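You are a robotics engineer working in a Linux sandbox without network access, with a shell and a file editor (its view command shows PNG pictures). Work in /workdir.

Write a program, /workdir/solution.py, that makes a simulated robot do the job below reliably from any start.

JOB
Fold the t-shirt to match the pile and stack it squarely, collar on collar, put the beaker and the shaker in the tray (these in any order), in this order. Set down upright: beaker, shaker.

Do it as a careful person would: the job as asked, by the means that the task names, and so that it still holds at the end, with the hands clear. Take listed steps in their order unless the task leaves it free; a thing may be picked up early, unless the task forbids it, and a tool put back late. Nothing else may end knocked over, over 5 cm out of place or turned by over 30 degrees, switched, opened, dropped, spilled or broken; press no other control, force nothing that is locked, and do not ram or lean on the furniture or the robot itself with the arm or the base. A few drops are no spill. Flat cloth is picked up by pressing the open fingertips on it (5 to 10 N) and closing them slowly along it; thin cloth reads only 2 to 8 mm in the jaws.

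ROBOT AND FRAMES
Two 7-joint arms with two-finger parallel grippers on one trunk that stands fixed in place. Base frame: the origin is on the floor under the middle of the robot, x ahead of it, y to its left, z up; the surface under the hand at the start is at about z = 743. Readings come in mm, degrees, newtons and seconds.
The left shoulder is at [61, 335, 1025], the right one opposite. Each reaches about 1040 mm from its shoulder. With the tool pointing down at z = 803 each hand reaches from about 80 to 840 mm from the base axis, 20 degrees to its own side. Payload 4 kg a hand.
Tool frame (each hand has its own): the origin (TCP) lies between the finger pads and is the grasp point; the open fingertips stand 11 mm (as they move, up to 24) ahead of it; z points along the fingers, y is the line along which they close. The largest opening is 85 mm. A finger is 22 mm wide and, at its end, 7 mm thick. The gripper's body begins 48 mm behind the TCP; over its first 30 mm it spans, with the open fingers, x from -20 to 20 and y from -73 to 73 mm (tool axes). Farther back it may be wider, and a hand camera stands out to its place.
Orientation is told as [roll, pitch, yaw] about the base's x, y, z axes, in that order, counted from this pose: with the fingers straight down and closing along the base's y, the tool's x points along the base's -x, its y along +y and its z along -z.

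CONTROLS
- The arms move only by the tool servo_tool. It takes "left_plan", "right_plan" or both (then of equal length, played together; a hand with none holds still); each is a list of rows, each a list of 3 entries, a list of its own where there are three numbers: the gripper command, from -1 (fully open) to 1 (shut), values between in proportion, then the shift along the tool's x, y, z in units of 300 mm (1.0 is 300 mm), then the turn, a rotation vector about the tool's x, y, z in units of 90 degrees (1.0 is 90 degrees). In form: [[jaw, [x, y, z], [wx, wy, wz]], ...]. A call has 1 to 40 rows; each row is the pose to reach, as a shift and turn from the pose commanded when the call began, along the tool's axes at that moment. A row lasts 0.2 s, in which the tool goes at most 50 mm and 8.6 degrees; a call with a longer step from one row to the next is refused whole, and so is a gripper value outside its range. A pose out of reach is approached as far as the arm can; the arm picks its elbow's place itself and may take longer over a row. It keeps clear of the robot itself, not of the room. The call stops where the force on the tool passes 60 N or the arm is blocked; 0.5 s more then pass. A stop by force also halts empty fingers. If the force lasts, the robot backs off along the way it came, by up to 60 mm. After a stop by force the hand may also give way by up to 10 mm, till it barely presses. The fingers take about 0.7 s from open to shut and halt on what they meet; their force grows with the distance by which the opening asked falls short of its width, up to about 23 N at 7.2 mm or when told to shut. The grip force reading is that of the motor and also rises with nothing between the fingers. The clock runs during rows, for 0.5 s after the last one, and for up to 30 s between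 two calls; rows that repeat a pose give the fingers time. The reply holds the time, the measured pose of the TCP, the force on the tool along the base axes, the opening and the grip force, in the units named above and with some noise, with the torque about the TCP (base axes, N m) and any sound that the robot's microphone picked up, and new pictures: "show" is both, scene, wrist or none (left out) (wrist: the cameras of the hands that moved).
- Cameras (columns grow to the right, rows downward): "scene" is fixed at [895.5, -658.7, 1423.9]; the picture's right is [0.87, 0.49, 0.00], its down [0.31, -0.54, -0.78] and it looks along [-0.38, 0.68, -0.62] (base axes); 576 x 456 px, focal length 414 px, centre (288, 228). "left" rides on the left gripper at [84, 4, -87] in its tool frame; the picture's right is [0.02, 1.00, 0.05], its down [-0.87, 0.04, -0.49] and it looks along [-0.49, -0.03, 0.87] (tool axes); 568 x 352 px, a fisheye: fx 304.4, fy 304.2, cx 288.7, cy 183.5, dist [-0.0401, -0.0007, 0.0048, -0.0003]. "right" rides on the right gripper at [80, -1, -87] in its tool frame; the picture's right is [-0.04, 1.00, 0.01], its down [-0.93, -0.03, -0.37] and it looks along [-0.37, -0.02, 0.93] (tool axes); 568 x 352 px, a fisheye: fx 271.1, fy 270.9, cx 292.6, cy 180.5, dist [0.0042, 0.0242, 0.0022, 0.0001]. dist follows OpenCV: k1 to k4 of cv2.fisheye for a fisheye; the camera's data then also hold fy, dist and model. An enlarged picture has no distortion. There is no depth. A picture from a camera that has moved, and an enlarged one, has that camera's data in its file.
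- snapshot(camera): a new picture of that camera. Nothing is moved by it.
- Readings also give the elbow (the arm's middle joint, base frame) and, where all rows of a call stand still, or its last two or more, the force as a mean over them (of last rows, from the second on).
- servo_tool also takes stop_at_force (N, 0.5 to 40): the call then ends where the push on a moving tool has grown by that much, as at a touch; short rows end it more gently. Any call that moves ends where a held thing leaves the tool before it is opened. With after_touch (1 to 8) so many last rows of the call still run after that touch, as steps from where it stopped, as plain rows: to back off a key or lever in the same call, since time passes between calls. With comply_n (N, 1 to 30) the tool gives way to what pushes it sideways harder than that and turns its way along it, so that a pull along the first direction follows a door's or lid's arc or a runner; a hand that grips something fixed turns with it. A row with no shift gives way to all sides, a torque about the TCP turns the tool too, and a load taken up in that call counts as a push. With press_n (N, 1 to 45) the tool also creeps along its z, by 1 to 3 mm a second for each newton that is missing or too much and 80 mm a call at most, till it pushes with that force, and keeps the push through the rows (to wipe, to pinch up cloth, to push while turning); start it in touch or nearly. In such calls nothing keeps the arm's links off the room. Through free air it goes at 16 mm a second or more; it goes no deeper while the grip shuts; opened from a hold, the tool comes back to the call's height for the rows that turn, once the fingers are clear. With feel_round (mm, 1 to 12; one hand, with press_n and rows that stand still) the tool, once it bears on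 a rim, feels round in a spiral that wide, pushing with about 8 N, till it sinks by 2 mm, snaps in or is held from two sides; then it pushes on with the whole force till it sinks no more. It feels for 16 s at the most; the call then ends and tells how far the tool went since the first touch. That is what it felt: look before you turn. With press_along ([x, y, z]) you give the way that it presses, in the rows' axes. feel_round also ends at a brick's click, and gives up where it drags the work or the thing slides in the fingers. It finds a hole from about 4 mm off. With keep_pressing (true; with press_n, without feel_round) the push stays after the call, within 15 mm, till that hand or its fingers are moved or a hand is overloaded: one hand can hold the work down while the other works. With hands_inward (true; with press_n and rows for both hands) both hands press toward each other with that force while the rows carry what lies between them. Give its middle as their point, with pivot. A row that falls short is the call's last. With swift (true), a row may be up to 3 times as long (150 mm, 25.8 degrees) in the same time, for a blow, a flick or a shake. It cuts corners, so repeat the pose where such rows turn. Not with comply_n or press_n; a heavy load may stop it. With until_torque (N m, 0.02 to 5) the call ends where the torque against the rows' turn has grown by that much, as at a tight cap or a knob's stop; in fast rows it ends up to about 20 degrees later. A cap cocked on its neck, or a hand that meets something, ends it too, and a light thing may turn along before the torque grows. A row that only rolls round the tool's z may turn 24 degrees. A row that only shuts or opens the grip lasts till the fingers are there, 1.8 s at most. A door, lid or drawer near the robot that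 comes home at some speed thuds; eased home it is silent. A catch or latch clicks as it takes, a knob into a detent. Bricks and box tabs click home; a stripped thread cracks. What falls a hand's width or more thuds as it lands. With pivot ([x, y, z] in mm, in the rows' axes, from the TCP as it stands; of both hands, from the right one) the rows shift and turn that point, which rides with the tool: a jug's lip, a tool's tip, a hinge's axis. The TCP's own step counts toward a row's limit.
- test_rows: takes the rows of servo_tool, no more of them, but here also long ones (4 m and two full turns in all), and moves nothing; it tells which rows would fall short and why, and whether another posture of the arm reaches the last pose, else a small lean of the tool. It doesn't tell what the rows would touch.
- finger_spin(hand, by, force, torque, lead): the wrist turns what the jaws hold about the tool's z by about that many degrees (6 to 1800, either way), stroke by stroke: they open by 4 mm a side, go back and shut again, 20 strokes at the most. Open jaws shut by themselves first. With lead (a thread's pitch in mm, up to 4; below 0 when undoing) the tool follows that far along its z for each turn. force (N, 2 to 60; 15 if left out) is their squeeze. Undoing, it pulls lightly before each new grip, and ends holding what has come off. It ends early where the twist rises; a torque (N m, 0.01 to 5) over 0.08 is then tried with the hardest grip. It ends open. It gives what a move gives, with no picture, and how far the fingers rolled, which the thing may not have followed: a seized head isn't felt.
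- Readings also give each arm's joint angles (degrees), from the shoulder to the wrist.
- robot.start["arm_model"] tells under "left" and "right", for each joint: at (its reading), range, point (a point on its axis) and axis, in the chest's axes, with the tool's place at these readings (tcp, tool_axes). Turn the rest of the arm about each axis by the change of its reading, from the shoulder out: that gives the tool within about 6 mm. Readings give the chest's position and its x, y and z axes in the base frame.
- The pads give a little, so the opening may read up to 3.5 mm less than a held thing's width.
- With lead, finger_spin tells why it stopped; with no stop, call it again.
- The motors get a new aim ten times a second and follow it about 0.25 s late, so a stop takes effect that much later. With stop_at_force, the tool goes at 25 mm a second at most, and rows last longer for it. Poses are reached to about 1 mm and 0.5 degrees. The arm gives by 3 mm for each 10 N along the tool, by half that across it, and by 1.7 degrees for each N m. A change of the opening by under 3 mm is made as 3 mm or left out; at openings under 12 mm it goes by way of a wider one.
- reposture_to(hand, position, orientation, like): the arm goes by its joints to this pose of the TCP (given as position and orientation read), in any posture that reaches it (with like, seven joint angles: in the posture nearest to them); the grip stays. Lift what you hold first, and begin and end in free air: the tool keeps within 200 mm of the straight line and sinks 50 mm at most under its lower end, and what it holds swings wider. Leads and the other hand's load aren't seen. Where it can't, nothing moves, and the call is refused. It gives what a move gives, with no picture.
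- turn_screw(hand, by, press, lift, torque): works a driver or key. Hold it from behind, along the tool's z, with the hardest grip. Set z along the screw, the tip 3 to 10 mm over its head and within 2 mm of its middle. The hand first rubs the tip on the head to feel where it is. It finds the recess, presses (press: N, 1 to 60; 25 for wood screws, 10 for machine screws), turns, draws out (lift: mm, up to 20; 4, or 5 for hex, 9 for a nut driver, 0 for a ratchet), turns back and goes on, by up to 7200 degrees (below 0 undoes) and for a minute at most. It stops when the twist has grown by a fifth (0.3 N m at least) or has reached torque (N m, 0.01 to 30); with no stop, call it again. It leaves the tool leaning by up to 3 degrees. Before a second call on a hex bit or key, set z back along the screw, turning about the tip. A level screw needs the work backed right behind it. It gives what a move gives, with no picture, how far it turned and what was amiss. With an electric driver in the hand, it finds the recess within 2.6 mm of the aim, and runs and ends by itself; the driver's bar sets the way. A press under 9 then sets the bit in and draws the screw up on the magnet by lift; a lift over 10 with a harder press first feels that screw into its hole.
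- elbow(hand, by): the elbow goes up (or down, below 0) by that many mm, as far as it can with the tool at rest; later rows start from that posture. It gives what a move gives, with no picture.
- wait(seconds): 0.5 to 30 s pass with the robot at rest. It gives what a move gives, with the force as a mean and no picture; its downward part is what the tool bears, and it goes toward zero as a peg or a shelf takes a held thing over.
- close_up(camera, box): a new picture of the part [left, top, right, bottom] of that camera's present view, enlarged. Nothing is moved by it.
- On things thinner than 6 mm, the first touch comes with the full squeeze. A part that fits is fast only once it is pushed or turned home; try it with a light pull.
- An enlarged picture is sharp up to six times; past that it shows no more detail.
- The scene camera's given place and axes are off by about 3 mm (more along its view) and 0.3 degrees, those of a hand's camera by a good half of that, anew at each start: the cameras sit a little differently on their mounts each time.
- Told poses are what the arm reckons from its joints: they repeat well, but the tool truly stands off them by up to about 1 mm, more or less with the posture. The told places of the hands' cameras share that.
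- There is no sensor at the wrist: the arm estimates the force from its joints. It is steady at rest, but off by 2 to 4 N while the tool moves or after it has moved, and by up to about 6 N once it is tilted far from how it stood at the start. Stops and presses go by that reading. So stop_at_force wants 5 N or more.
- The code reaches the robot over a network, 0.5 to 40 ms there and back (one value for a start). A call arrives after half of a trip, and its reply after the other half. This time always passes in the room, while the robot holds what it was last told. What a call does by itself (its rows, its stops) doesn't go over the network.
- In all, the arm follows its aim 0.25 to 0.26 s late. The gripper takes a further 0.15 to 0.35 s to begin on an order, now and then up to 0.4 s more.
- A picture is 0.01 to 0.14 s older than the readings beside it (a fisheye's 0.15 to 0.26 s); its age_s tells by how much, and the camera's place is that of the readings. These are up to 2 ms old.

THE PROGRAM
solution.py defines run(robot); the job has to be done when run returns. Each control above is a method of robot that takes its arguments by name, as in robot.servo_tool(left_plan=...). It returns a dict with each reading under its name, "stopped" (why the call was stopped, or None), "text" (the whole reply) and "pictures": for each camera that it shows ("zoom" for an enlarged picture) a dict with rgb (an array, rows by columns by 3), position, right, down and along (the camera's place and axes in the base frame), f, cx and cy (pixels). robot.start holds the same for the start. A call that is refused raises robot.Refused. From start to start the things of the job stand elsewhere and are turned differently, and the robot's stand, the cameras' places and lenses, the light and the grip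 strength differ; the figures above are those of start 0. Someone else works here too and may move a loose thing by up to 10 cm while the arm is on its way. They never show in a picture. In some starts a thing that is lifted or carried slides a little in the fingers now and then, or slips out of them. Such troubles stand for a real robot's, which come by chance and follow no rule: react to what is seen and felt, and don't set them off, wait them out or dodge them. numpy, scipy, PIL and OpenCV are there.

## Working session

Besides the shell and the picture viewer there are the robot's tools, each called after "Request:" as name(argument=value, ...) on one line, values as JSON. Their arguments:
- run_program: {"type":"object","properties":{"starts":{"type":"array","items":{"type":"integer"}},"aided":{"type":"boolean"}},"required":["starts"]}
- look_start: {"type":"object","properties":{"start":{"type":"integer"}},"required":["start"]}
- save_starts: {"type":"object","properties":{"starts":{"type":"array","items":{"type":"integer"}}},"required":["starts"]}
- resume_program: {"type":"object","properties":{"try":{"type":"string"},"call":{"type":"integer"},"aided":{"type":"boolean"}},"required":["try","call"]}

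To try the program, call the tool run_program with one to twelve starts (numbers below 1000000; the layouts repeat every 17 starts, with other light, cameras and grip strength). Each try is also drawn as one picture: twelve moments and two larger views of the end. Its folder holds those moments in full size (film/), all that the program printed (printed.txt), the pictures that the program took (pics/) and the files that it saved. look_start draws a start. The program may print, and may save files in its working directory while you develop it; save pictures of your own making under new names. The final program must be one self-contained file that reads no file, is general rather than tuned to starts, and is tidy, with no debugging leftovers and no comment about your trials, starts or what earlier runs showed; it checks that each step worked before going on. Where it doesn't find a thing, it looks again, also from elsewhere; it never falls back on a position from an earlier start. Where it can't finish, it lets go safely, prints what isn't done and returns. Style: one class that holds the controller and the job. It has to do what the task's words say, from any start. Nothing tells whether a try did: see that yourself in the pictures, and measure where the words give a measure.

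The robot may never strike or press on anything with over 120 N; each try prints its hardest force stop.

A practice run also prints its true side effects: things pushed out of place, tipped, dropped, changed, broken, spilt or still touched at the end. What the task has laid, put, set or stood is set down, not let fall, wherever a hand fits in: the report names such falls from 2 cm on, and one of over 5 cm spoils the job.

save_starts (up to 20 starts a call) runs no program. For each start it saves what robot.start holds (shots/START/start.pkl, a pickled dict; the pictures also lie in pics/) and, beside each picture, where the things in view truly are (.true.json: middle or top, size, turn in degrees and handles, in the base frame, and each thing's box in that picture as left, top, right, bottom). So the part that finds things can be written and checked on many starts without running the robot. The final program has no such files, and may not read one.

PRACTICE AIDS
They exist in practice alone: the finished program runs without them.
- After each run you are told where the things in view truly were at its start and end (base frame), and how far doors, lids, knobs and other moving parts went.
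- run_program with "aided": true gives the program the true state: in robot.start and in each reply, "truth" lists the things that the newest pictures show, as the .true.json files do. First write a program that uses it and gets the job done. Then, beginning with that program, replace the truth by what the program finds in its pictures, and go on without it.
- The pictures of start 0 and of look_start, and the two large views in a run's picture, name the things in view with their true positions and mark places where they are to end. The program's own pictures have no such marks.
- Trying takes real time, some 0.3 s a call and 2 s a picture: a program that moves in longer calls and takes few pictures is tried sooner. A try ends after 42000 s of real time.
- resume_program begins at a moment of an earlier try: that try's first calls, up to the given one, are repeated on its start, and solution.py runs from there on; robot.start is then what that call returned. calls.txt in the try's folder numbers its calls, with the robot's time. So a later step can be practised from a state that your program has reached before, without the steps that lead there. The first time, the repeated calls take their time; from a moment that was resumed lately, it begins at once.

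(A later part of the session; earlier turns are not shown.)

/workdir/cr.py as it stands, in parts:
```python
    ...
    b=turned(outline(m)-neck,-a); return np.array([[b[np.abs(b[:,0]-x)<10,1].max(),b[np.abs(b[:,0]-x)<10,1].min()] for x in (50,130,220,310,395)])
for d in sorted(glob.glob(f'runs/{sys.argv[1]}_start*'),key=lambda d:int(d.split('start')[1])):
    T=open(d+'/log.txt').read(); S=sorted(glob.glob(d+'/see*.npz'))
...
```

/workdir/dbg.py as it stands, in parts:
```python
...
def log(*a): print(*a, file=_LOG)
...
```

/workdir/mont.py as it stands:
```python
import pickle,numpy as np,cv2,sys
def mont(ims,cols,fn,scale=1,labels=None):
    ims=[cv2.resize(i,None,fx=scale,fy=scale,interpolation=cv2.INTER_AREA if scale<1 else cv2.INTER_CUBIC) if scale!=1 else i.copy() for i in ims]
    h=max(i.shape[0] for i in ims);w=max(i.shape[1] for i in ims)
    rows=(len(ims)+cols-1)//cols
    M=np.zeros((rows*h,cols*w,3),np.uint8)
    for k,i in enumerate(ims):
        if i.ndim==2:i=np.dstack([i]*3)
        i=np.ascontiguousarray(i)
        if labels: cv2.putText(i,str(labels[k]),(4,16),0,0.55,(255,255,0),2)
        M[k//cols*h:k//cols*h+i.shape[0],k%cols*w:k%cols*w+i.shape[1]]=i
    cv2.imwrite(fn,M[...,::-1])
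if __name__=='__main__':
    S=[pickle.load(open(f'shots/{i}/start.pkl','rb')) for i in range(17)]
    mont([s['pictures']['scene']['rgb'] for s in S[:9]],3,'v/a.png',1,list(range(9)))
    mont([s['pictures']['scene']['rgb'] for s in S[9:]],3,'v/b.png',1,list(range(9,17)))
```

View /workdir/v/a.png

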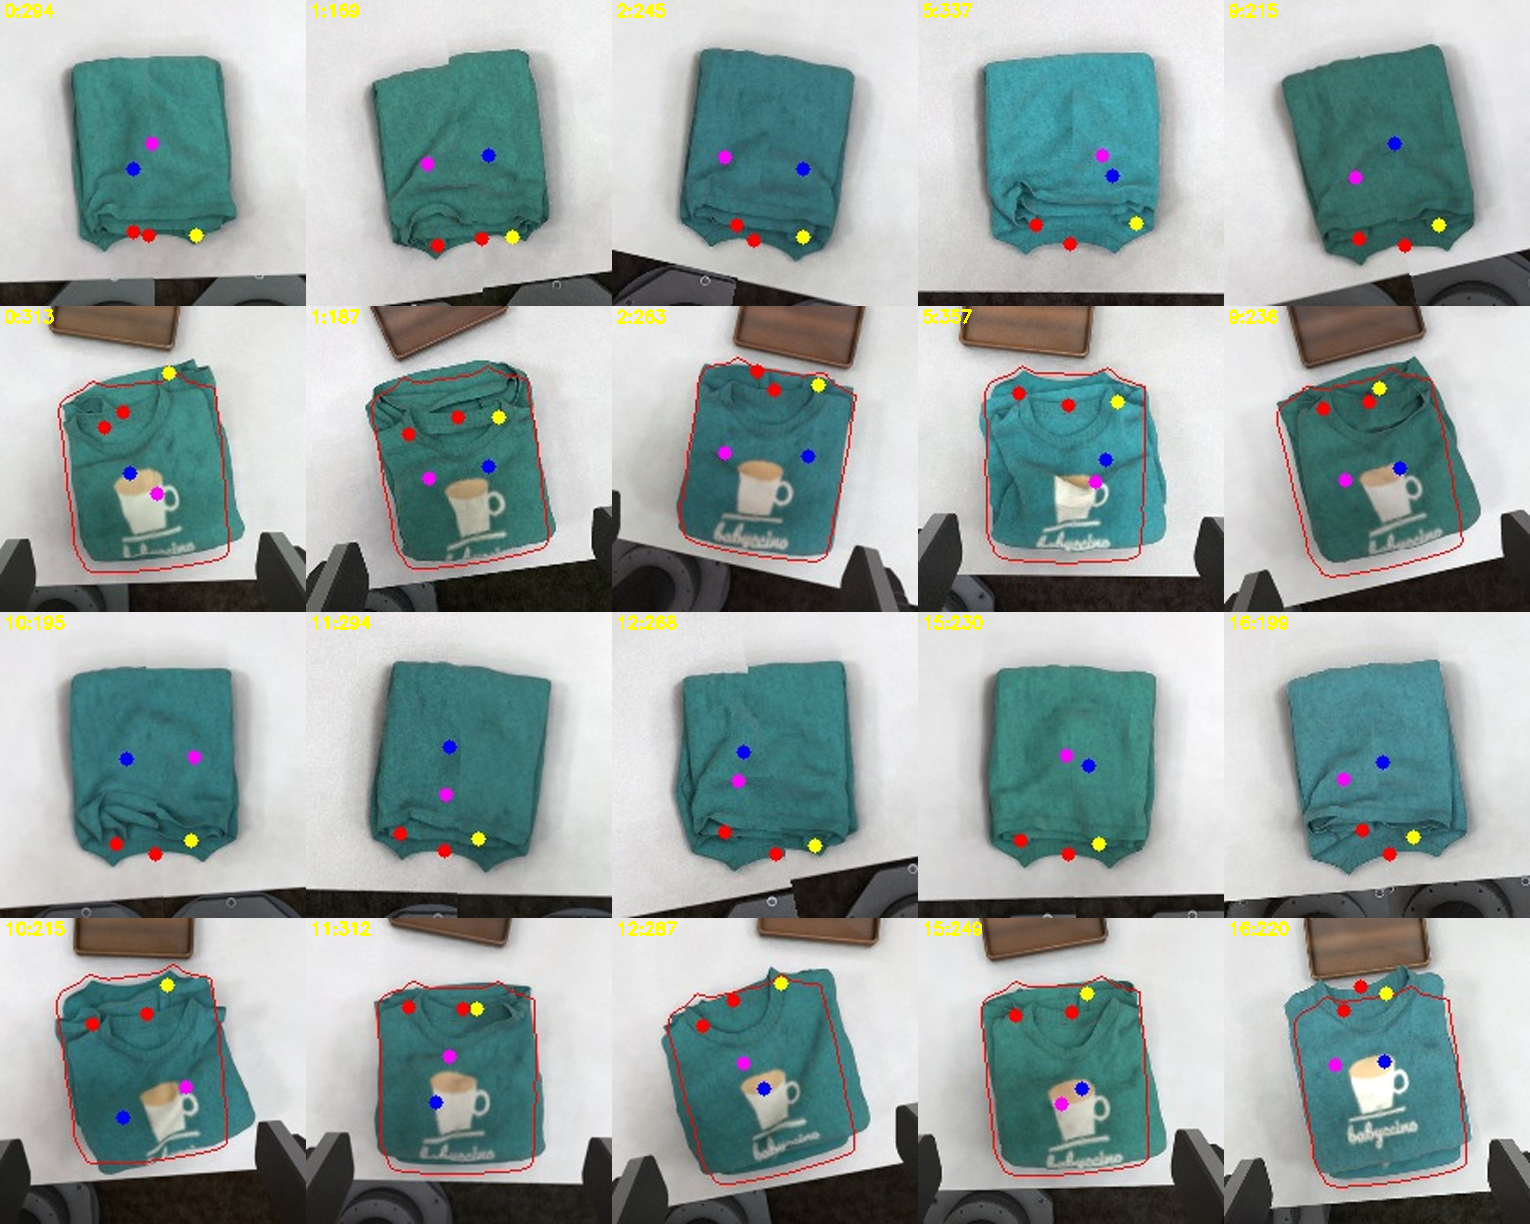

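```bash
cd /workdir && cat tl.sh; for s in 1 3 10 2; do echo "== $s"; ./tl.sh 020 $s "DO stack" 24 | cut -c1-230 | tail -n +7; done
```

```text
#!/bin/bash
# tl.sh RUN START from-pattern [n]: condensed log
awk "/$3/,/^END/" runs/$1_start$2/log.txt | sed -E 's/ j\[[^]]*\]//g; s/ F\[[^]]*\]//g; s/<[a-z_<]*//; s/ servo//' | grep -vE 'repos|wait|travel|snaps|close|File|\^\^' | uniq | cut -c1-130 | head -${4:-40}
== 1
      shirt [[419,119,748],[431,17,752],[480,116,757],[490,46,751]] neck[417,57,756] open0.24 top50
#179 follow w2179 t413.1 L[578,-225] h53.7 [-83,15,-1] g6.7 R[602,-372] h55.0 [-83,1,-1] g7.6
      shirt [[566,-247,799],[589,-351,804],[534,-265,794],[548,-336,795]] neck[580,-308,807] open0.2 top96
      shirt [[566,-247,799],[589,-351,804],[534,-265,794],[548,-336,795]] neck[580,-308,807] open0.2 top95
      shirt [[566,-247,799],[590,-351,803],[534,-265,794],[548,-336,795]] neck[580,-308,807] open0.2 top95
#182 set_gap w2232 t415.2 L[578,-223] h51.3 [-83,15,0] g44.7 R[603,-372] h55.5 [-83,0,-1] g44.3
      shirt [[556,-246,800],[572,-348,804],[532,-266,793],[546,-334,794]] neck[562,-306,813] open0.21 top95
#183 let_go w2257 t416.9 L[650,-213] h126.5 [-83,19,3] g44.7 R[673,-362] h125.6 [-83,0,-1] g44.7
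      shirt [[585,-242,803],[604,-347,810],[533,-265,794],[547,-336,795]] neck[605,-299,811] open0.27 top90
FOLDED 187 [553,-305] 12.4 [226,194] 0.9 print [-20,0] on pile [-24,-6] 14
INSIDE [[45,55],[41,-52],[-10,44],[-12,-29],[53,-5]]
NOTE piled [226,194,90] [-24,-6] 14 False
#191 pinch w2289 t437.1 L[614,-217] h45.7 [-78,15,0] g58.4 R[638,-365] h46.6 [-78,0,0] g58.4
      shirt [[585,-242,795],[604,-349,796],[533,-265,794],[547,-336,795]] neck[606,-300,803] open0.27 top87
#192 pinch w2414 t442.2 L[613,-220] h47.6 [-78,15,0] g4.4 R[638,-364] h47.1 [-78,0,0] g4.0
      shirt [[601,-241,792],[621,-344,790],[534,-263,794],[549,-335,795]] neck[620,-300,800] open0.24 top84
#193 follow w2522 t447.4 L[431,141] h16.2 [-78,14,0] g4.4 R[457,-7] h12.9 [-77,0,0] g4.0
      shirt [[422,121,749],[446,13,753],[415,43,756],[462,-17,747]] neck[380,-36,745] open0.34 top43
== 3
      shirt [[359,45,754],[385,-56,752],[489,-8,758],[479,-11,757]] neck[372,-15,747] open0.23 top48
#182 follow w2073 t413.2 L[482,-399] h53.0 [-87,30,-1] g6.3 R[482,-548] h53.4 [-87,0,-1] g9.1
      shirt [[453,-410,803],[465,-520,805],[386,-487,803],[394,-464,808]] neck[445,-552,814] open0.22 top102
      shirt [[453,-410,803],[464,-520,805],[386,-487,803],[394,-464,808]] neck[445,-552,814] open0.22 top102
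#185 set_gap w2137 t415.5 L[482,-398] h52.9 [-87,30,-1] g45.5 R[483,-549] h54.6 [-87,0,-1] g44.8
      shirt [[446,-416,804],[456,-522,814],[382,-485,800],[389,-462,806]] neck[438,-549,817] open0.24 top97
#186 let_go w2163 t417.2 L[554,-397] h128.3 [-87,37,4] g45.5 R[555,-547] h124.4 [-87,0,-1] g44.8
      shirt [[529,-426,808],[532,-506,798],[383,-486,801],[390,-462,807]] neck[437,-556,825] open0.29 top96
      shirt [[529,-426,807],[532,-506,798],[383,-486,801],[390,-462,807]] neck[437,-556,825] open0.29 top96
TROUBLE the print does not show on top
#192 set_gap w2185 t429.4 L[408,328] h520.6 [0,30,0] g85.0 R[410,-462] h299.4 [-1,25,0] g85.0
LYING 200 beaker None ('[-4,7]', 0, 46.0, '[803,-414,772]')
LYING 204 shaker None ('[-9,19]', 0, -82.0, '[808,-554,780]')
TROUBLE the shirt was not found
#220 judge w2208 t453.7 R[394,-281] h209.6 [-80,60,1] g85.0
RESULT [[-120,38],[-90,-108],[93,-93],[92,83],[-3,-86]] top 55.0
DO fill_tray 221
CUP beaker ('[-1,-3]', '1') 0
== 10
      shirt [[429,68,751],[435,-42,747],[508,-30,759],[509,47,756]] neck[411,5,745] open0.25 top45
#205 follow w2188 t447.1 L[581,-334] h55.5 [-77,30,0] g4.3 R[600,-481] h53.5 [-87,0,-1] g7.2
      shirt [[569,-348,799],[587,-465,802],[521,-460,791],[486,-384,806]] neck[570,-419,814] open0.22 top91
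      shirt [[569,-348,799],[587,-465,802],[521,-460,791],[486,-384,806]] neck[570,-420,814] open0.22 top91
      shirt [[569,-348,799],[587,-465,802],[521,-460,791],[486,-384,806]] neck[571,-419,814] open0.22 top91
#208 set_gap w2243 t449.5 L[581,-333] h55.8 [-77,30,0] g45.2 R[601,-480] h54.4 [-87,1,-1] g44.8
      shirt [[552,-353,801],[576,-456,806],[518,-458,790],[482,-386,806]] neck[550,-423,815] open0.24 top92
#209 let_go w2265 t451.4 L[654,-324] h130.3 [-77,35,2] g45.2 R[670,-473] h124.3 [-87,0,0] g45.2
      shirt [[593,-349,807],[639,-437,792],[519,-459,790],[483,-385,806]] neck[605,-414,784] open0.26 top85
FOLDED 215 [545,-416] 16.6 [223,206] 0.856 print [-23,-8] on pile [-35,-16] 29
INSIDE [[66,51],[85,-47],[-37,-34],[-50,48],[59,-15]]
NOTE piled [223,206,86] [-35,-16] 29 False
#219 pinch w2316 t478.8 L[588,-331] h52.7 [-73,30,0] g58.3 R[620,-474] h46.4 [-74,0,0] g58.3
      shirt [[596,-347,805],[639,-437,792],[519,-458,790],[483,-385,806]] neck[605,-414,784] open0.26 top85
#220 pinch w2503 t485.9 L[587,-336] h51.8 [-74,31,0] g6.5 R[619,-475] h48.5 [-74,0,0] g7.9
      shirt [[591,-351,808],[624,-445,799],[523,-457,789],[491,-382,804]] neck[611,-418,788] open0.23 top84
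#221 follow w2610 t492.0 L[468,88] h21.1 [-83,29,0] g4.9 R[484,-59] h14.3 [-83,0,0] g6.8
      shirt [[470,73,776],[490,-28,764],[558,-2,783],[556,101,763]] neck[473,0,766] open0.2 top53
== 2
      shirt [[418,36,745],[421,-52,764],[484,42,740],[470,-48,745]] neck[419,4,735] open0.22 top49
#255 follow w3582 t602.5 L[475,-317] h58.6 [-98,15,-1] g8.4 R[452,-466] h55.9 [-98,0,-1] g8.0
      shirt [[447,-357,794],[447,-446,813],[428,-333,784],[424,-429,780]] neck[444,-387,793] open0.2 top97
      shirt [[447,-357,793],[447,-446,813],[428,-333,784],[424,-429,780]] neck[444,-387,793] open0.2 top96
#258 set_gap w3610 t604.4 L[476,-316] h55.2 [-98,15,-1] g45.2 R[452,-466] h56.0 [-98,0,-1] g44.8
      shirt [[458,-362,800],[470,-438,822],[425,-333,785],[424,-429,782]] neck[446,-384,799] open0.23 top105
#259 let_go w3628 t606.6 L[550,-328] h125.7 [-98,24,8] g45.2 R[528,-478] h122.1 [-98,0,0] g44.8
      shirt [[525,-369,797],[508,-442,793],[428,-332,785],[424,-429,782]] neck[503,-390,794] open0.26 top90
FOLDED 263 [421,-381] -8.9 [211,186] 0.94 print [-1,4] on pile [-11,1] 4
INSIDE [[101,27],[95,-47],[-1,49],[10,-47],[82,3]]
NOTE piled [211,186,94] [-11,1] 4 True
#267 judge w3637 t619.2 R[411,-186] h210.1 [-88,75,-1] g85.2
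RESULT [[-98,92],[-94,-91],[99,-87],[102,92],[80,2]] top 49.0
DO fill_tray 268
CUP shaker ('[-2,-3]', '1') 0
TOP 278 shaker [0,-1] 0
#279 grip_cup w3652 t641.0 R[746,-439] h44.2 [-10,0,0] g85.2
#280 grip_cup w3654 t643.3 R[745,-439] h44.4 [-10,0,0] g52.4
```

```bash
cd /workdir && ls runs/020_start2/film runs/020_start2/pics | head -30; cat pz.py pc.py; for s in 2 11 15; do grep -n judge runs/020_start$s/log.txt | cut -c1-60; done
```

```text
runs/020_start2/film:
00_0s.png
01_28s.png
02_53s.png
03_98s.png
04_128s.png
05_168s.png
06_217s.png
07_276s.png
08_342s.png
09_480s.png
10_603s.png
11_705s.png

runs/020_start2/pics:
000_left.json
000_left.png
000_right.json
000_right.png
000_scene.json
000_scene.png
007_left.json
007_left.png
008_right.json
008_right.png
016_left.json
016_left.png
017_right.json
017_right.png
020_left.json
import sys,cv2,glob,pickle,numpy as np
from mont import mont
# pz.py RUN COLS SCALE start:call ... : the robot's own pictures by call number
run,cols,sc=sys.argv[1],int(sys.argv[2]),float(sys.argv[3]);ims=[];lab=[]
for a in sys.argv[4:]:
    s,n=a.split(':');d=f'runs/{run}_start{s}'
    M=pickle.load(open(d+'/meta.pkl','rb'));P=[p for p in sorted(glob.glob(d+'/pics/*.png')) if '/000_' not in p]
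    k=[i for i,m in enumerate(M) if m['n']==int(n)][0]
    ims.append(cv2.imread(P[k])[...,::-1]);lab.append(a)
mont(ims,cols,'v/a.png',sc,lab)
import sys,cv2,glob,pickle,numpy as np
from mont import mont
# pc.py RUN COLS SIZE start:call ... : robot's pictures cropped to the cloth
run,cols,S=sys.argv[1],int(sys.argv[2]),int(sys.argv[3]);ims=[];lab=[]
for a in sys.argv[4:]:
    s,n=a.split(':');d=f'runs/{run}_start{s}'
    M=pickle.load(open(d+'/meta.pkl','rb'));P=[p for p in sorted(glob.glob(d+'/pics/*.png')) if '/000_' not in p]
    k=[i for i,m in enumerate(M) if m['n']<=int(n)][-1]
    im=cv2.imread(P[k])[...,::-1];f=im.astype(float)+2;m=(f[...,1]/f[...,0]>1.5).astype(np.uint8)
    _,l,st,ce=cv2.connectedComponentsWithStats(m);j=1+np.argmax(st[1:,4]/(60+np.linalg.norm(ce[1:]-284,axis=1)));x,y,w,h=st[j,:4];r=max(w,h)//2+12
    im=np.pad(im,((r,r),(r,r),(0,0)))[y+h//2:y+h//2+2*r,x+w//2:x+w//2+2*r]
    ims.append(np.clip(cv2.resize(im,(S,S),interpolation=cv2.INTER_CUBIC)*1.5,0,255).astype(np.uint8));lab.append(a)
mont(ims,cols,'v/a.png',1,lab)
395:#264 servo travel<judge<main w3635 t617.0 R[412,-186] h1
396:#265 wait rest<look<judge w3635 t618.0 L[518,302] h520.0
397:#266 close look<judge<main w3636
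398:#267 servo judge<main<run w3637 t619.2 R[411,-186] h210.
399:#268 repos reposture<approach<judge w3642 t627.6 R[420,-
447:#313 servo travel<judge<main w3722 t706.0 R[488,-74] h11
448:#314 wait rest<look<judge w3722 t707.0 L[496,327] h521.3
449:#315 close look<judge<main w3723
450:#316 servo judge<main<run w3723 t708.3 R[489,-75] h211.0
451:#317 repos reposture<approach<judge w3728 t715.1 R[531,-
356:#250 servo travel<judge<main w2916 t529.3 R[483,-89] h11
357:#251 wait rest<look<judge w2917 t530.3 L[473,332] h518.8
358:#252 close look<judge<main w2918
359:#253 servo judge<main<run w2919 t531.5 R[484,-89] h210.8
360:#254 repos reposture<approach<judge w2923 t538.3 R[538,-
```

View /workdir/runs/020_start2/film.png

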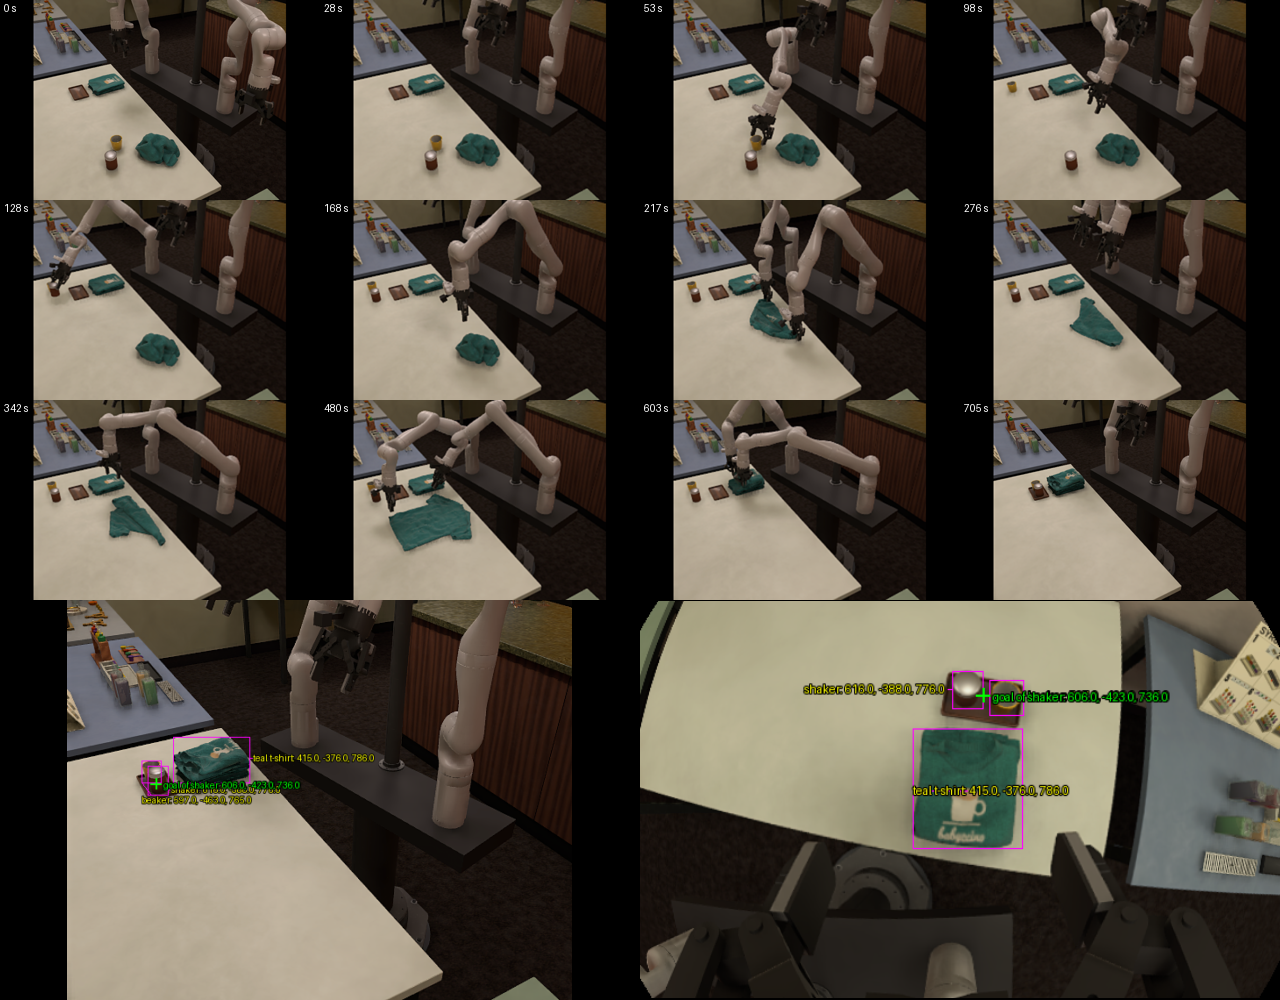

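```bash
cd /workdir && python pz.py 020 3 0.8 2:266 11:315 15:252
```

```text
(no output)
```

View /workdir/v/a.png

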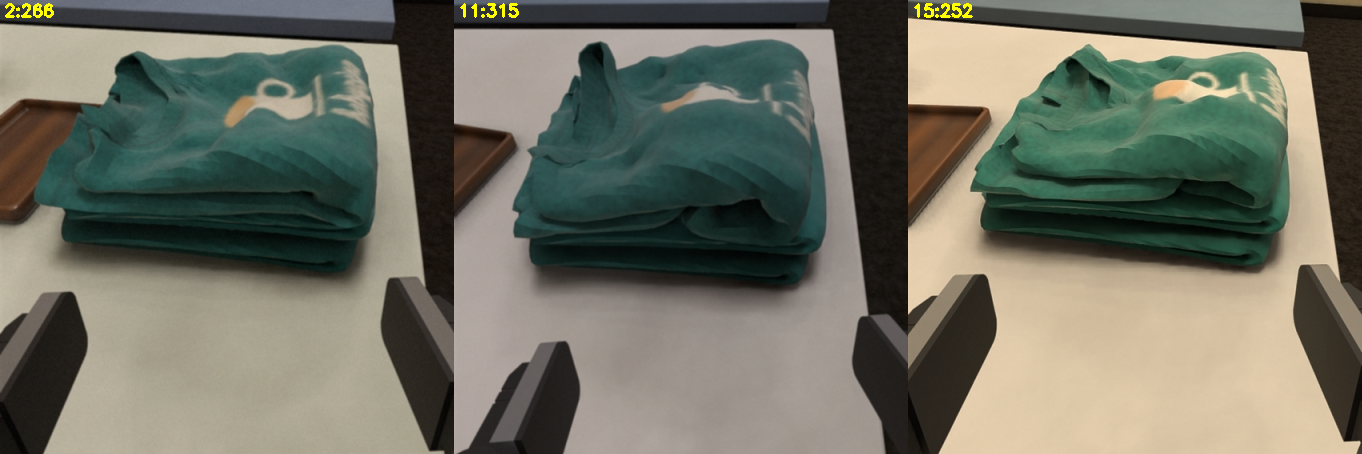

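```bash
cd /workdir && cat dbg.py; for s in 16 9 5 0 15 11; do echo "== $s"; ./tl.sh 020 $s "DO stack" 17 | cut -c1-230 | grep -E "^#|shirt \[" | uniq | head -11; done
```

```text
# ---------------------------------------------------------------- debug harness
import time as _time, pickle as _pickle, traceback as _tb, sys as _sys
np.set_printoptions(precision=1, suppress=True, linewidth=200)
_LOG = open('log.txt', 'w', buffering=1)
_T0 = _time.time()
def log(*a): print(*a, file=_LOG)
def I(v): return str(np.rint(np.asarray(v, float)).astype(int).tolist()).replace(' ', '')
class Spy:
    def __init__(s, robot):
        s.r = robot; s.start = robot.start; s.Refused = robot.Refused; s.n = 0; s.truth = {}; s.job = None
        s.take(robot.start); s.meta = []
    def take(s, r):
        for t in r.get('truth') or []:
            if t['name'] == 'tray' and 'top' not in t: continue
            if t['name'].startswith('folded') and t['name'] in s.truth and t['centre'][2] < s.truth[t['name']]['centre'][2] - 8: continue
            s.truth[t['name']] = t
    def __getattr__(s, name):
        def call(**kw):
            f = _sys._getframe(1); who = []
            while f and len(who) < 3:
                if f.f_code.co_name not in ('play', 'move', 'wrapped') and not f.f_code.co_name.startswith('<'): who.append(f.f_code.co_name)
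                f = f.f_back
            try: r = getattr(s.r, name)(**kw)
            except s.Refused as e:
                log('  REFUSED', name, who, str(e)[:300]); raise
            s.n += 1; s.take(r)
            o = f'#{s.n} {name[:5]} {"<".join(who)} w{_time.time()-_T0:.0f}'
            if 'left_position' in r:
                o += f' t{r["time"]}'
                old = s.job.reading; s.job.reading = r
                for h in HANDS:
                    if h + '_plan' in kw or kw.get('hand') == h or name == 'wait':
                        m = s.job.measured_pose(h)
                        o += f' {h[0].upper()}{I(m[:2])} h{m[2]-s.job.table_z:.1f} {I(m[3:6])} g{m[6]} F{s.job.force(h)} j{I(r[h+"_joint angles"])}'
                s.job.reading = old
                if r['stopped']: o += ' STOP ' + str(r['stopped'])[:200]
                for k in r:
                    if 'sound' in k or 'heard' in k: o += f' {k}:{r[k]}'
            log(o)
            sh = [t for t in r.get('truth') or [] if t['name'] == 'teal t-shirt']
            if r.get('pictures'):
                s.meta.append(dict(n=s.n, who=who, camera=kw.get('camera'), at={h: s.job.at[h].copy() for h in HANDS}, z=s.job.table_z, shirt=sh[0] if sh else None))
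                _pickle.dump(s.meta, open('meta.pkl', 'wb'))
            if sh:
                o = f'      shirt {I(sh[0]["own_corners"])} neck{I(sh[0]["neck"])} open{sh[0]["lies_open"]} top{sh[0]["top_z"]-s.job.table_z:.0f}'
                if o != s.__dict__.get('lastsh'): log(o)
                s.lastsh = o
            return r
        return call
def save_map(name, rgb, marks=(), lines=()):
    im = np.ascontiguousarray(np.clip(rgb * 200, 0, 255).astype(np.uint8))
    for k, L in enumerate(lines):
        cv2.polylines(im, [np.rint(to_cells(L)[:, ::-1]).astype(np.int32)], True, [(255, 0, 0), (0, 0, 255), (255, 0, 255)][k % 3], 1)
    for k, p in enumerate(marks):
        cv2.circle(im, tuple(int(c) for c in to_cells(p)[::-1]), 4, [(255, 0, 0), (255, 255, 0), (255, 0, 255), (0, 0, 255)][k % 4], -1)
    cv2.imwrite(name + '.jpg', im[::-1, ::-1, ::-1], [cv2.IMWRITE_JPEG_QUALITY, 93])
def run(robot):
    spy = Spy(robot); spy.resumed = None
    if robot.start.get('time', 1) != 0 or 'arm_model' not in robot.start:
        st = dict(robot.wait(seconds=0.5)); spy.resumed = st['time']; log('RESUMED', st['time'])
        st['arm_model'] = _MODEL; st['pictures'] = {h: robot.snapshot(camera=h)['pictures'][h] for h in HANDS}
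        spy.start = st
    job = Dev(spy); spy.job = job
    try: job.main()
    except Exception:
        log(_tb.format_exc()); print(_tb.format_exc()[-100:])
    log('END', f'w{_time.time()-_T0:.0f} cpu{_time.process_time():.0f}')
== 16
#209 pinch w1990 t444.4 L[301,77] h9.9 [-81,15,0] g67.1 R[324,-69] h6.6 [-81,0,0] g67.1
      shirt [[304,36,759],[297,-25,756],[364,57,749],[385,11,756]] neck[276,3,742] open0.28 top42
#210 pinch w2069 t447.8 L[303,75] h9.0 [-81,15,1] g6.6 R[326,-67] h6.9 [-81,0,0] g8.2
      shirt [[296,39,775],[294,-34,766],[344,52,749],[365,8,756]] neck[288,-1,759] open0.23 top51
#211 follow w2219 t453.8 L[454,-357] h55.8 [-81,15,-1] g6.2 R[475,-505] h55.7 [-81,0,0] g8.2
      shirt [[449,-396,819],[447,-467,810],[410,-394,802],[418,-449,787]] neck[440,-436,810] open0.2 top98
      shirt [[449,-395,818],[447,-467,810],[410,-394,802],[418,-449,787]] neck[440,-436,810] open0.2 top98
#215 set_gap w2298 t456.6 L[454,-357] h55.5 [-81,15,-1] g45.2 R[475,-505] h55.5 [-81,0,0] g45.2
      shirt [[456,-394,830],[462,-455,825],[404,-392,801],[418,-448,787]] neck[426,-433,814] open0.23 top99
#216 let_go w2343 t459.0 L[536,-344] h121.7 [-81,23,4] g45.2 R[556,-494] h121.7 [-81,0,0] g45.2
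      shirt [[514,-388,791],[535,-438,792],[450,-377,800],[455,-435,787]] neck[542,-407,793] open0.27 top85
== 9
#224 pinch w1955 t445.5 L[364,90] h10.9 [-77,23,0] g68.5 R[396,-53] h7.1 [-77,0,0] g68.5
      shirt [[351,65,743],[367,-31,744],[422,69,745],[463,21,742]] neck[342,11,733] open0.29 top39
#225 pinch w2134 t452.6 L[365,88] h10.7 [-77,23,0] g7.1 R[397,-51] h7.5 [-77,0,0] g8.0
      shirt [[360,68,747],[380,-39,752],[403,63,746],[441,16,742]] neck[358,16,746] open0.23 top50
#226 follow w2259 t458.5 L[595,-399] h57.6 [-67,37,0] g6.9 R[629,-544] h55.2 [-77,0,-1] g8.0
      shirt [[596,-417,799],[611,-531,801],[555,-450,788],[577,-511,776]] neck[595,-477,802] open0.2 top98
      shirt [[596,-417,799],[611,-531,802],[555,-450,788],[577,-511,776]] neck[595,-477,802] open0.2 top98
#229 set_gap w2326 t460.8 L[595,-399] h56.7 [-67,38,0] g44.8 R[630,-544] h56.3 [-77,0,-1] g44.8
      shirt [[608,-425,814],[599,-522,808],[554,-452,790],[576,-511,776]] neck[581,-489,808] open0.22 top104
#230 let_go w2352 t462.5 L[676,-380] h124.4 [-67,46,2] g44.8 R[707,-527] h119.4 [-77,0,-1] g44.8
      shirt [[647,-421,799],[671,-488,799],[562,-448,790],[577,-511,777]] neck[654,-475,804] open0.26 top98
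== 5
#346 pinch w3272 t718.8 L[512,43] h10.6 [-99,23,0] g63.2 R[524,-105] h6.5 [-89,0,0] g63.2
      shirt [[505,21,768],[506,-100,761],[586,-61,763],[563,-72,753]] neck[482,-21,746] open0.3 top34
#347 pinch w3318 t722.3 L[514,41] h12.1 [-99,23,1] g8.1 R[525,-103] h8.0 [-89,0,1] g8.7
      shirt [[509,20,783],[521,-98,762],[568,-60,763],[545,-70,752]] neck[482,-24,756] open0.27 top41
#348 follow w3391 t727.8 L[617,-417] h58.7 [-69,45,-1] g7.1 R[610,-565] h55.3 [-89,0,-1] g8.5
      shirt [[622,-429,835],[607,-560,809],[551,-521,795],[577,-533,793]] neck[589,-491,824] open0.21 top99
      shirt [[622,-429,835],[607,-560,809],[551,-521,795],[577,-533,793]] neck[589,-491,824] open0.21 top100
#351 set_gap w3422 t729.6 L[617,-416] h55.5 [-69,45,-1] g45.3 R[610,-565] h54.8 [-89,0,-1] g45.3
      shirt [[641,-431,822],[595,-558,818],[549,-521,794],[574,-532,793]] neck[568,-492,824] open0.24 top97
#352 let_go w3437 t731.4 L[695,-417] h132.6 [-69,56,4] g45.3 R[686,-566] h124.8 [-89,0,0] g45.5
      shirt [[654,-431,803],[645,-547,804],[550,-521,794],[576,-533,797]] neck[641,-489,792] open0.25 top98
== 0
#302 pinch w2512 t604.8 L[395,166] h6.8 [94,0,0] g58.3 R[416,15] h6.3 [-86,0,0] g58.3
      shirt [[380,119,749],[377,44,749],[485,97,749],[455,119,768]] neck[376,100,745] open0.26 top38
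#303 pinch w2582 t608.1 L[398,165] h6.0 [94,0,-1] g8.5 R[418,16] h8.4 [-86,0,1] g11.2
      shirt [[382,125,753],[397,42,752],[471,96,749],[439,117,767]] neck[385,101,749] open0.22 top48
#304 follow w2696 t613.2 L[521,-206] h51.4 [94,0,1] g7.6 R[529,-359] h55.2 [-86,0,-1] g10.8
      shirt [[502,-244,804],[509,-333,803],[461,-297,815],[483,-265,791]] neck[502,-271,805] open0.19 top90
#307 set_gap w2768 t615.6 L[522,-206] h52.9 [94,0,1] g45.5 R[529,-359] h56.2 [-86,0,-1] g44.8
      shirt [[510,-244,813],[527,-311,840],[458,-297,815],[482,-265,791]] neck[500,-266,816] open0.21 top108
#308 let_go w2797 t617.3 L[593,-198] h124.9 [93,-9,-8] g45.5 R[602,-351] h126.8 [-86,0,-1] g44.8
      shirt [[536,-236,810],[601,-312,799],[459,-297,815],[483,-265,791]] neck[554,-257,807] open0.26 top86
#317 pinch w2824 t638.9 L[542,-207] h49.1 [-81,15,0] g58.3 R[581,-351] h45.7 [-81,0,0] g58.0
== 15
#239 pinch w2565 t504.5 L[467,205] h9.2 [-92,15,0] g68.5 R[467,56] h6.7 [-93,0,0] g68.5
      shirt [[448,192,749],[445,98,747],[548,136,759],[536,111,757]] neck[432,135,743] open0.28 top34
#240 pinch w2671 t509.4 L[468,203] h9.0 [-93,15,1] g8.4 R[469,59] h7.3 [-93,-1,1] g9.7
      shirt [[464,189,754],[450,89,756],[528,138,760],[516,113,756]] neck[441,134,746] open0.23 top52
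#241 follow w2829 t514.6 L[574,-201] h56.7 [-82,15,0] g8.0 R[581,-349] h54.6 [-82,1,-1] g9.2
      shirt [[573,-216,801],[562,-320,806],[507,-268,799],[526,-292,795]] neck[550,-278,802] open0.2 top99
#244 set_gap w2886 t516.5 L[575,-201] h56.5 [-82,15,-1] g44.8 R[581,-349] h54.5 [-82,1,-1] g45.2
      shirt [[574,-225,809],[555,-314,812],[506,-269,799],[525,-292,795]] neck[546,-284,807] open0.22 top92
#245 let_go w2906 t518.0 L[658,-194] h121.9 [-82,20,3] g44.8 R[664,-344] h120.9 [-82,1,-1] g45.2
      shirt [[611,-216,809],[636,-299,796],[506,-269,799],[525,-293,795]] neck[614,-282,793] open0.27 top82
#253 judge w2919 t531.5 R[484,-89] h210.8 [-75,74,-1] g85.3
== 11
#302 pinch w3528 t682.6 L[491,215] h9.8 [-98,15,0] g65.2 R[473,68] h6.3 [-98,0,0] g64.7
      shirt [[470,203,749],[464,111,746],[515,148,759],[573,144,759]] neck[450,150,740] open0.28 top34
#303 pinch w3582 t686.9 L[492,214] h9.8 [-98,15,0] g7.6 R[475,70] h8.5 [-98,0,1] g7.6
      shirt [[487,202,756],[457,101,766],[497,151,758],[554,148,758]] neck[464,148,755] open0.22 top50
#304 follow w3661 t692.1 L[572,-193] h57.7 [-89,15,-1] g6.7 R[573,-341] h53.8 [-88,0,-1] g7.6
      shirt [[570,-206,804],[556,-308,815],[552,-256,784],[503,-239,795]] neck[556,-265,807] open0.2 top95
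#307 set_gap w3701 t694.4 L[572,-194] h59.3 [-89,15,-1] g44.8 R[574,-341] h55.4 [-88,0,-1] g45.1
      shirt [[574,-212,817],[580,-290,821],[553,-256,786],[502,-240,792]] neck[548,-272,811] open0.21 top99
#308 let_go w3714 t695.9 L[653,-191] h123.0 [-88,19,4] g44.8 R[652,-340] h116.7 [-88,0,0] g45.1
      shirt [[615,-207,803],[614,-288,804],[556,-255,786],[503,-240,794]] neck[612,-271,794] open0.25 top93
      shirt [[615,-207,803],[613,-288,804],[556,-255,786],[503,-240,794]] neck[612,-271,794] open0.25 top93
```

```bash
cd /workdir && ./tl.sh 020 3 "DO stack" 9 | cut -c1-200; python pz.py 020 3 0.9 1:180 1:181 3:183 2:256 2:257 16:214 10:206 10:207 0:305
```

```text
DO stack 170 [217,195,93] 4 
 INSIDE [[105,-41],[102,40],[-37,5],[-27,6],[91,-2]]
FOLDED 176 [435,-470] 1.1 [231,190] 0.935 print [10,2]
#180 pinch w1889 t404.8 L[389,61] h10.5 [-87,22,0] g58.4 R[401,-86] h7.0 [-87,0,0] g58.4
      shirt [[359,30,747],[366,-51,749],[503,-8,757],[493,-10,757]] neck[375,-8,745] open0.27 top39
#181 pinch w1958 t407.5 L[392,58] h9.1 [-87,23,1] g7.3 R[403,-83] h7.6 [-87,0,1] g9.1
      shirt [[359,45,754],[385,-56,752],[489,-8,758],[479,-11,757]] neck[372,-15,747] open0.23 top48
#182 follow w2073 t413.2 L[482,-399] h53.0 [-87,30,-1] g6.3 R[482,-548] h53.4 [-87,0,-1] g9.1
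      shirt [[453,-410,803],[465,-520,805],[386,-487,803],[394,-464,808]] neck[445,-552,814] open0.22 top102
```

View /workdir/v/a.png

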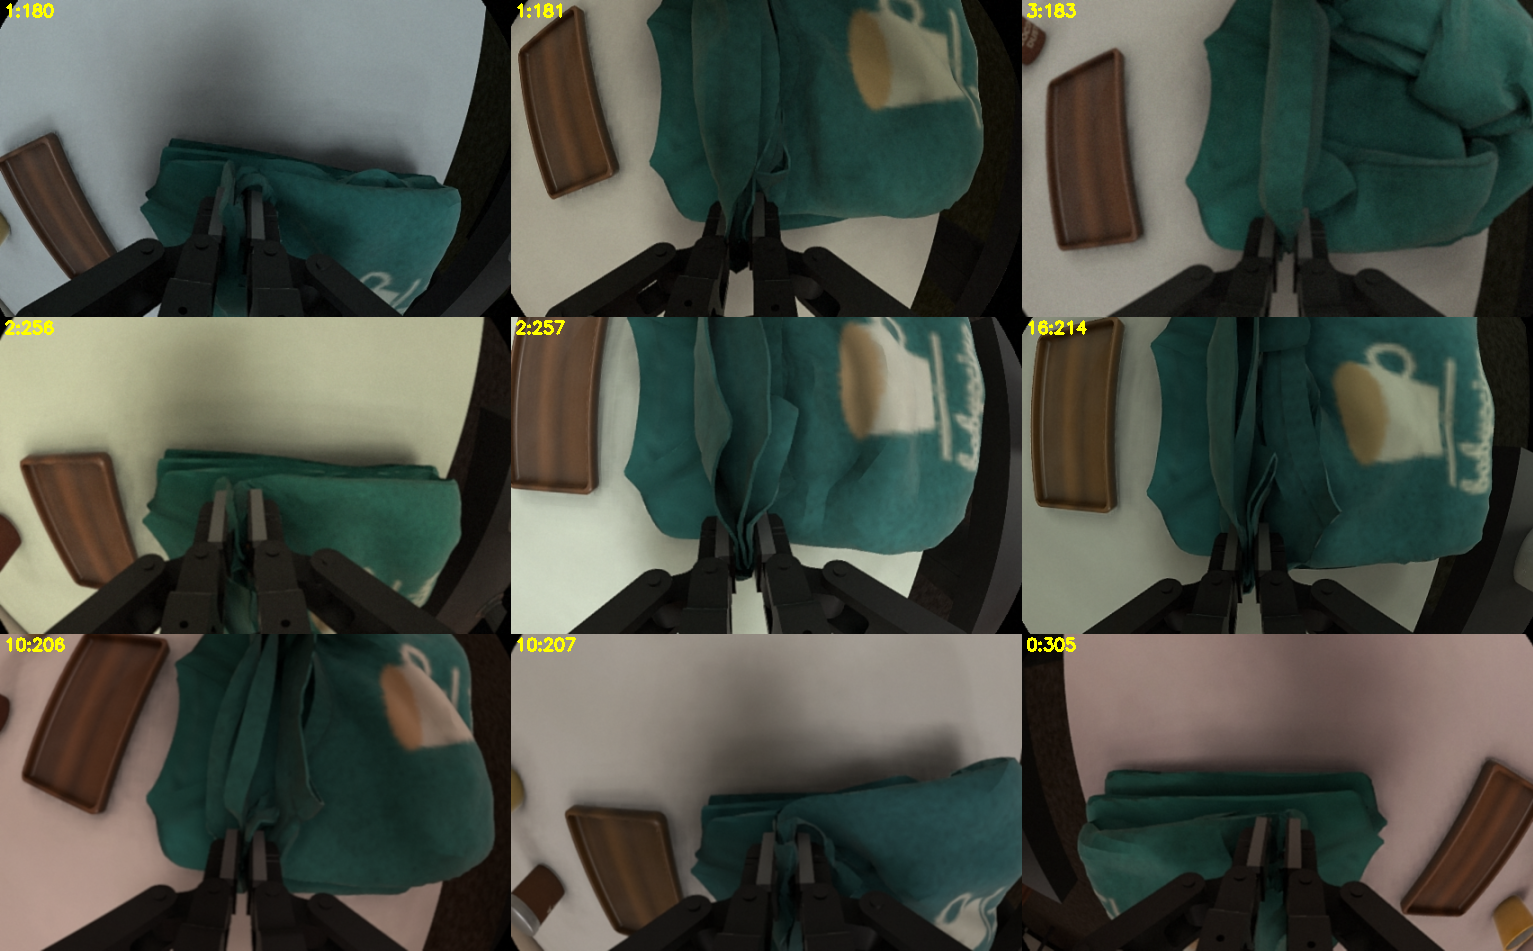

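```bash
cd /workdir && python -c "
import pickle
for s in (2,11,15,16,0,9,12):
    M=pickle.load(open(f'runs/020_start{s}/meta.pkl','rb'))
    L=[m for m in M if m['shirt'] and ('see_folded' in m['who'] and 'stack' in m['who'])]
    t=L[0]['shirt']
    print(s,t if s==2 else (t['size'],t['yaw'],t['foot_top_z'],t['lies_open']))
import json,glob
print([t for t in json.load(open(glob.glob('shots/2/pics/*scene.true.json')[0])) if 'folded' in str(t)][:2])
" 2>&1 | cut -c1-1800; grep -n "def see_folded" -A42 src/30_survey.py; grep -n "def squared" -A22 src/15_shape.py src/10_view.py
```

```text
Traceback (most recent call last):
  File "<string>", line 6, in <module>
    t=L[0]['shirt']
      ~^^^
IndexError: list index out of range
152:    def see_folded(self, place, level, angle=None):
153-        """The rectangle and the print of folded shirts near a place, seen from straight above.
154-
155-        Its axis points to the collar: about along the bearing given, or else away from the print.
156-        """
157-        for _ in range(2):
158-            self.travel(right=self.overhead("right", place, 300))
159-            view = self.look("right", place, 230, level)
160-            parts = blobs(filled(morph(view["cloth"], cv2.MORPH_OPEN, 4)), 15000)
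161-            if not parts:
162-                raise Trouble("the folded shirts were not found")
163-            part = min(parts, key=lambda part: distance(middle(part), place))
164-            place, before = middle(part), place
165-            if distance(place, before) < 40:
166-                break
167-        marks = blobs(morph(morph(hull(part), cv2.MORPH_ERODE, 26) & ~view["cloth"], cv2.MORPH_OPEN, 8), 800)
168-        if not marks:
169-            raise Trouble("the print does not show on top")
170-        if angle is None:
171-            centre, axis, _, _ = rectangle(outline(part))
172-            angle = bearing(axis * np.sign((centre - middle(marks[0])) @ axis))
173-        folded = squared(part | morph(hull(part), cv2.MORPH_ERODE, 8), angle)
174-        mark = turned(raised(view, to_points(np.argwhere(marks[0])), self.table_z + level, 20), -angle)
175-        return {**folded, "print": turned([mark[:, 0].max(), mark[:, 1].mean()], angle), "view": view}
176-
177-    def find_pile(self):
178-        self.pile = self.see_folded(middle(self.places["pile"]), 0.4 * self.pile_height)
179-        self.places["pile"] = self.pile["mask"]
180-
181-    def find_tray(self):
182-        """The tray's centre, long axis, length and width, seen from close above."""
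183-        guess = middle(self.places["tray"])
184-        self.travel(right=self.overhead("right", guess, 260))
185-        view = self.look("right", guess, 220)
186-        for part in blobs(filled(morph(view["brown"] & self.table, cv2.MORPH_CLOSE, 8)), 4000):
187-            tray = rectangle(raised(view, outline(part), self.table_z, 14))
188-            if tray[3] > 72:
189-                self.places["tray"] = part
190-                return tray
191-        raise Trouble("the tray was not found")
192-
src/15_shape.py:117:def squared(mask, angle):
src/15_shape.py-118-    """The rectangle of a folded shirt that lies about along a bearing, fitted to its two sides."""
src/15_shape.py-119-    cells = to_points(np.argwhere(mask))
src/15_shape.py-120-    for _ in range(3):
src/15_shape.py-121-        x, y = turned(cells, -angle).T
src/15_shape.py-122-        inner = np.abs(x - x.mean()) < 0.36 * np.ptp(x)
src/15_shape.py-123-        angle += np.degrees(np.polyfit(x[inner], y[inner], 1)[0])
src/15_shape.py-124-    x, y = turned(cells, -angle).T
src/15_shape.py-125-    return {"centre": turned([(x.max() + x.min()) / 2, y.mean()], angle), "axis": heading(angle), "mask": mask,
src/15_shape.py-126-            "length": np.ptp(x), "width": np.ptp(y), "fill": len(x) * CELL ** 2 / np.ptp(x) / np.ptp(y)}
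src/15_shape.py-127-
src/15_shape.py-128-
```

```bash
cd /workdir && python -c "
import pickle
for s,n in ((2,263),(11,312),(15,249),(16,220),(0,313),(9,236),(12,287)):
    M=pickle.load(open(f'runs/020_start{s}/meta.pkl','rb'))
    L=[m for m in M if m['shirt'] and m['n']==n]
    t=L[0]['shirt']
    print(s,t if s==2 else (t['size'],t['yaw'],t['foot_top_z'],t['lies_open']))
import json,glob
j=json.load(open(glob.glob('shots/2/pics/*scene.true.json')[0]))
j=j if isinstance(j,list) else list(j.values())[0]
print([t for t in j if 'folded' in str(t)][:1])
" 2>&1 | cut -c1-1500
```

```text
Traceback (most recent call last):
  File "<string>", line 7, in <module>
    print(s,t if s==2 else (t['size'],t['yaw'],t['foot_top_z'],t['lies_open']))
                            ~^^^^^^^^
KeyError: 'size'
2 {'name': 'teal t-shirt', 'centre': [415.0, -376.0, 786.0], 'corners': [[342.0, -274.0, 781.0], [317.0, -455.0, 787.0], [508.0, -481.0, 778.0], [539.0, -305.0, 778.0]], 'top_z': 821.0, 'own_corners': [[525.0, -369.0, 797.0], [508.0, -442.0, 793.0], [428.0, -332.0, 785.0], [424.0, -429.0, 782.0]], 'lies_open': 0.26, 'neck': [503.0, -390.0, 794.0]}
```

```bash
cd /workdir && cat > tc.py <<'E'
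# tc.py RUN: true outline corners of the packet on the table and on the pile
import pickle,re,sys,glob,numpy as np
def rot(p,a): a=np.radians(a); return np.array(p)@np.array([[np.cos(a),-np.sin(a)],[np.sin(a),np.cos(a)]])
for d in sorted(glob.glob(f'runs/{sys.argv[1]}_start*'),key=lambda d:int(d.split('start')[1])):
    t=open(d+'/log.txt').read();M=pickle.load(open(d+'/meta.pkl','rb'))
    p=re.search(r'FOLDED \d+ (\S+) (\S+)',t);c,a=np.array(eval(p[1])),float(p[2]);o=d.split('start')[1]+':'
    for n,k in [(int(x),0) for x in re.findall(r'DO stack (\d+)',t)[:1]]+[(int(x),1) for x in re.findall(r'FOLDED (\d+) .*on pile',t)[:2]]:
        s=[m['shirt'] for m in M if m['shirt'] and m['n']<=n][-1];q=rot(np.array(s['corners'])[:,:2]-c,a);q=q[np.argsort(q[:,0])]
        o+=f" L{q[2:,0].mean()-q[:2,0].mean():.0f} W{np.ptp(q[:2,1]):.0f}/{np.ptp(q[2:,1]):.0f}"+(' '+str(np.rint(q).astype(int).tolist()).replace(' ','') if k else '')
    print(o)
E
python tc.py 020
```

```text
0: L192 W184/168 L189 W178/170 [[-91,70],[-78,-109],[90,89],[119,-81]]
1: L188 W180/186 L197 W179/160 [[-91,83],[-84,-96],[108,-78],[110,82]]
2: L202 W167/181 L196 W183/179 [[-94,92],[-90,-90],[103,-86],[106,93]]
3: L197 W161/185
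5: L196 W186/196 L165 W188/187 [[-90,76],[-84,-112],[66,100],[90,-86]]
8:
9: L202 W176/192 L195 W181/170 [[-83,70],[-81,-111],[103,88],[123,-82]]
10: L194 W182/186 L180 W180/174 [[-117,66],[-82,-114],[67,93],[95,-80]]
11: L200 W181/186 L183 W184/184 [[-89,-90],[-78,94],[94,99],[104,-85]]
12: L193 W195/188 L184 W191/194 [[-93,90],[-85,-101],[84,100],[107,-94]]
15: L196 W176/183 L189 W184/172 [[-91,-104],[-89,80],[95,92],[103,-80]]
16: L207 W176/173 L190 W179/183 [[-86,89],[-74,-91],[104,99],[116,-84]]
```

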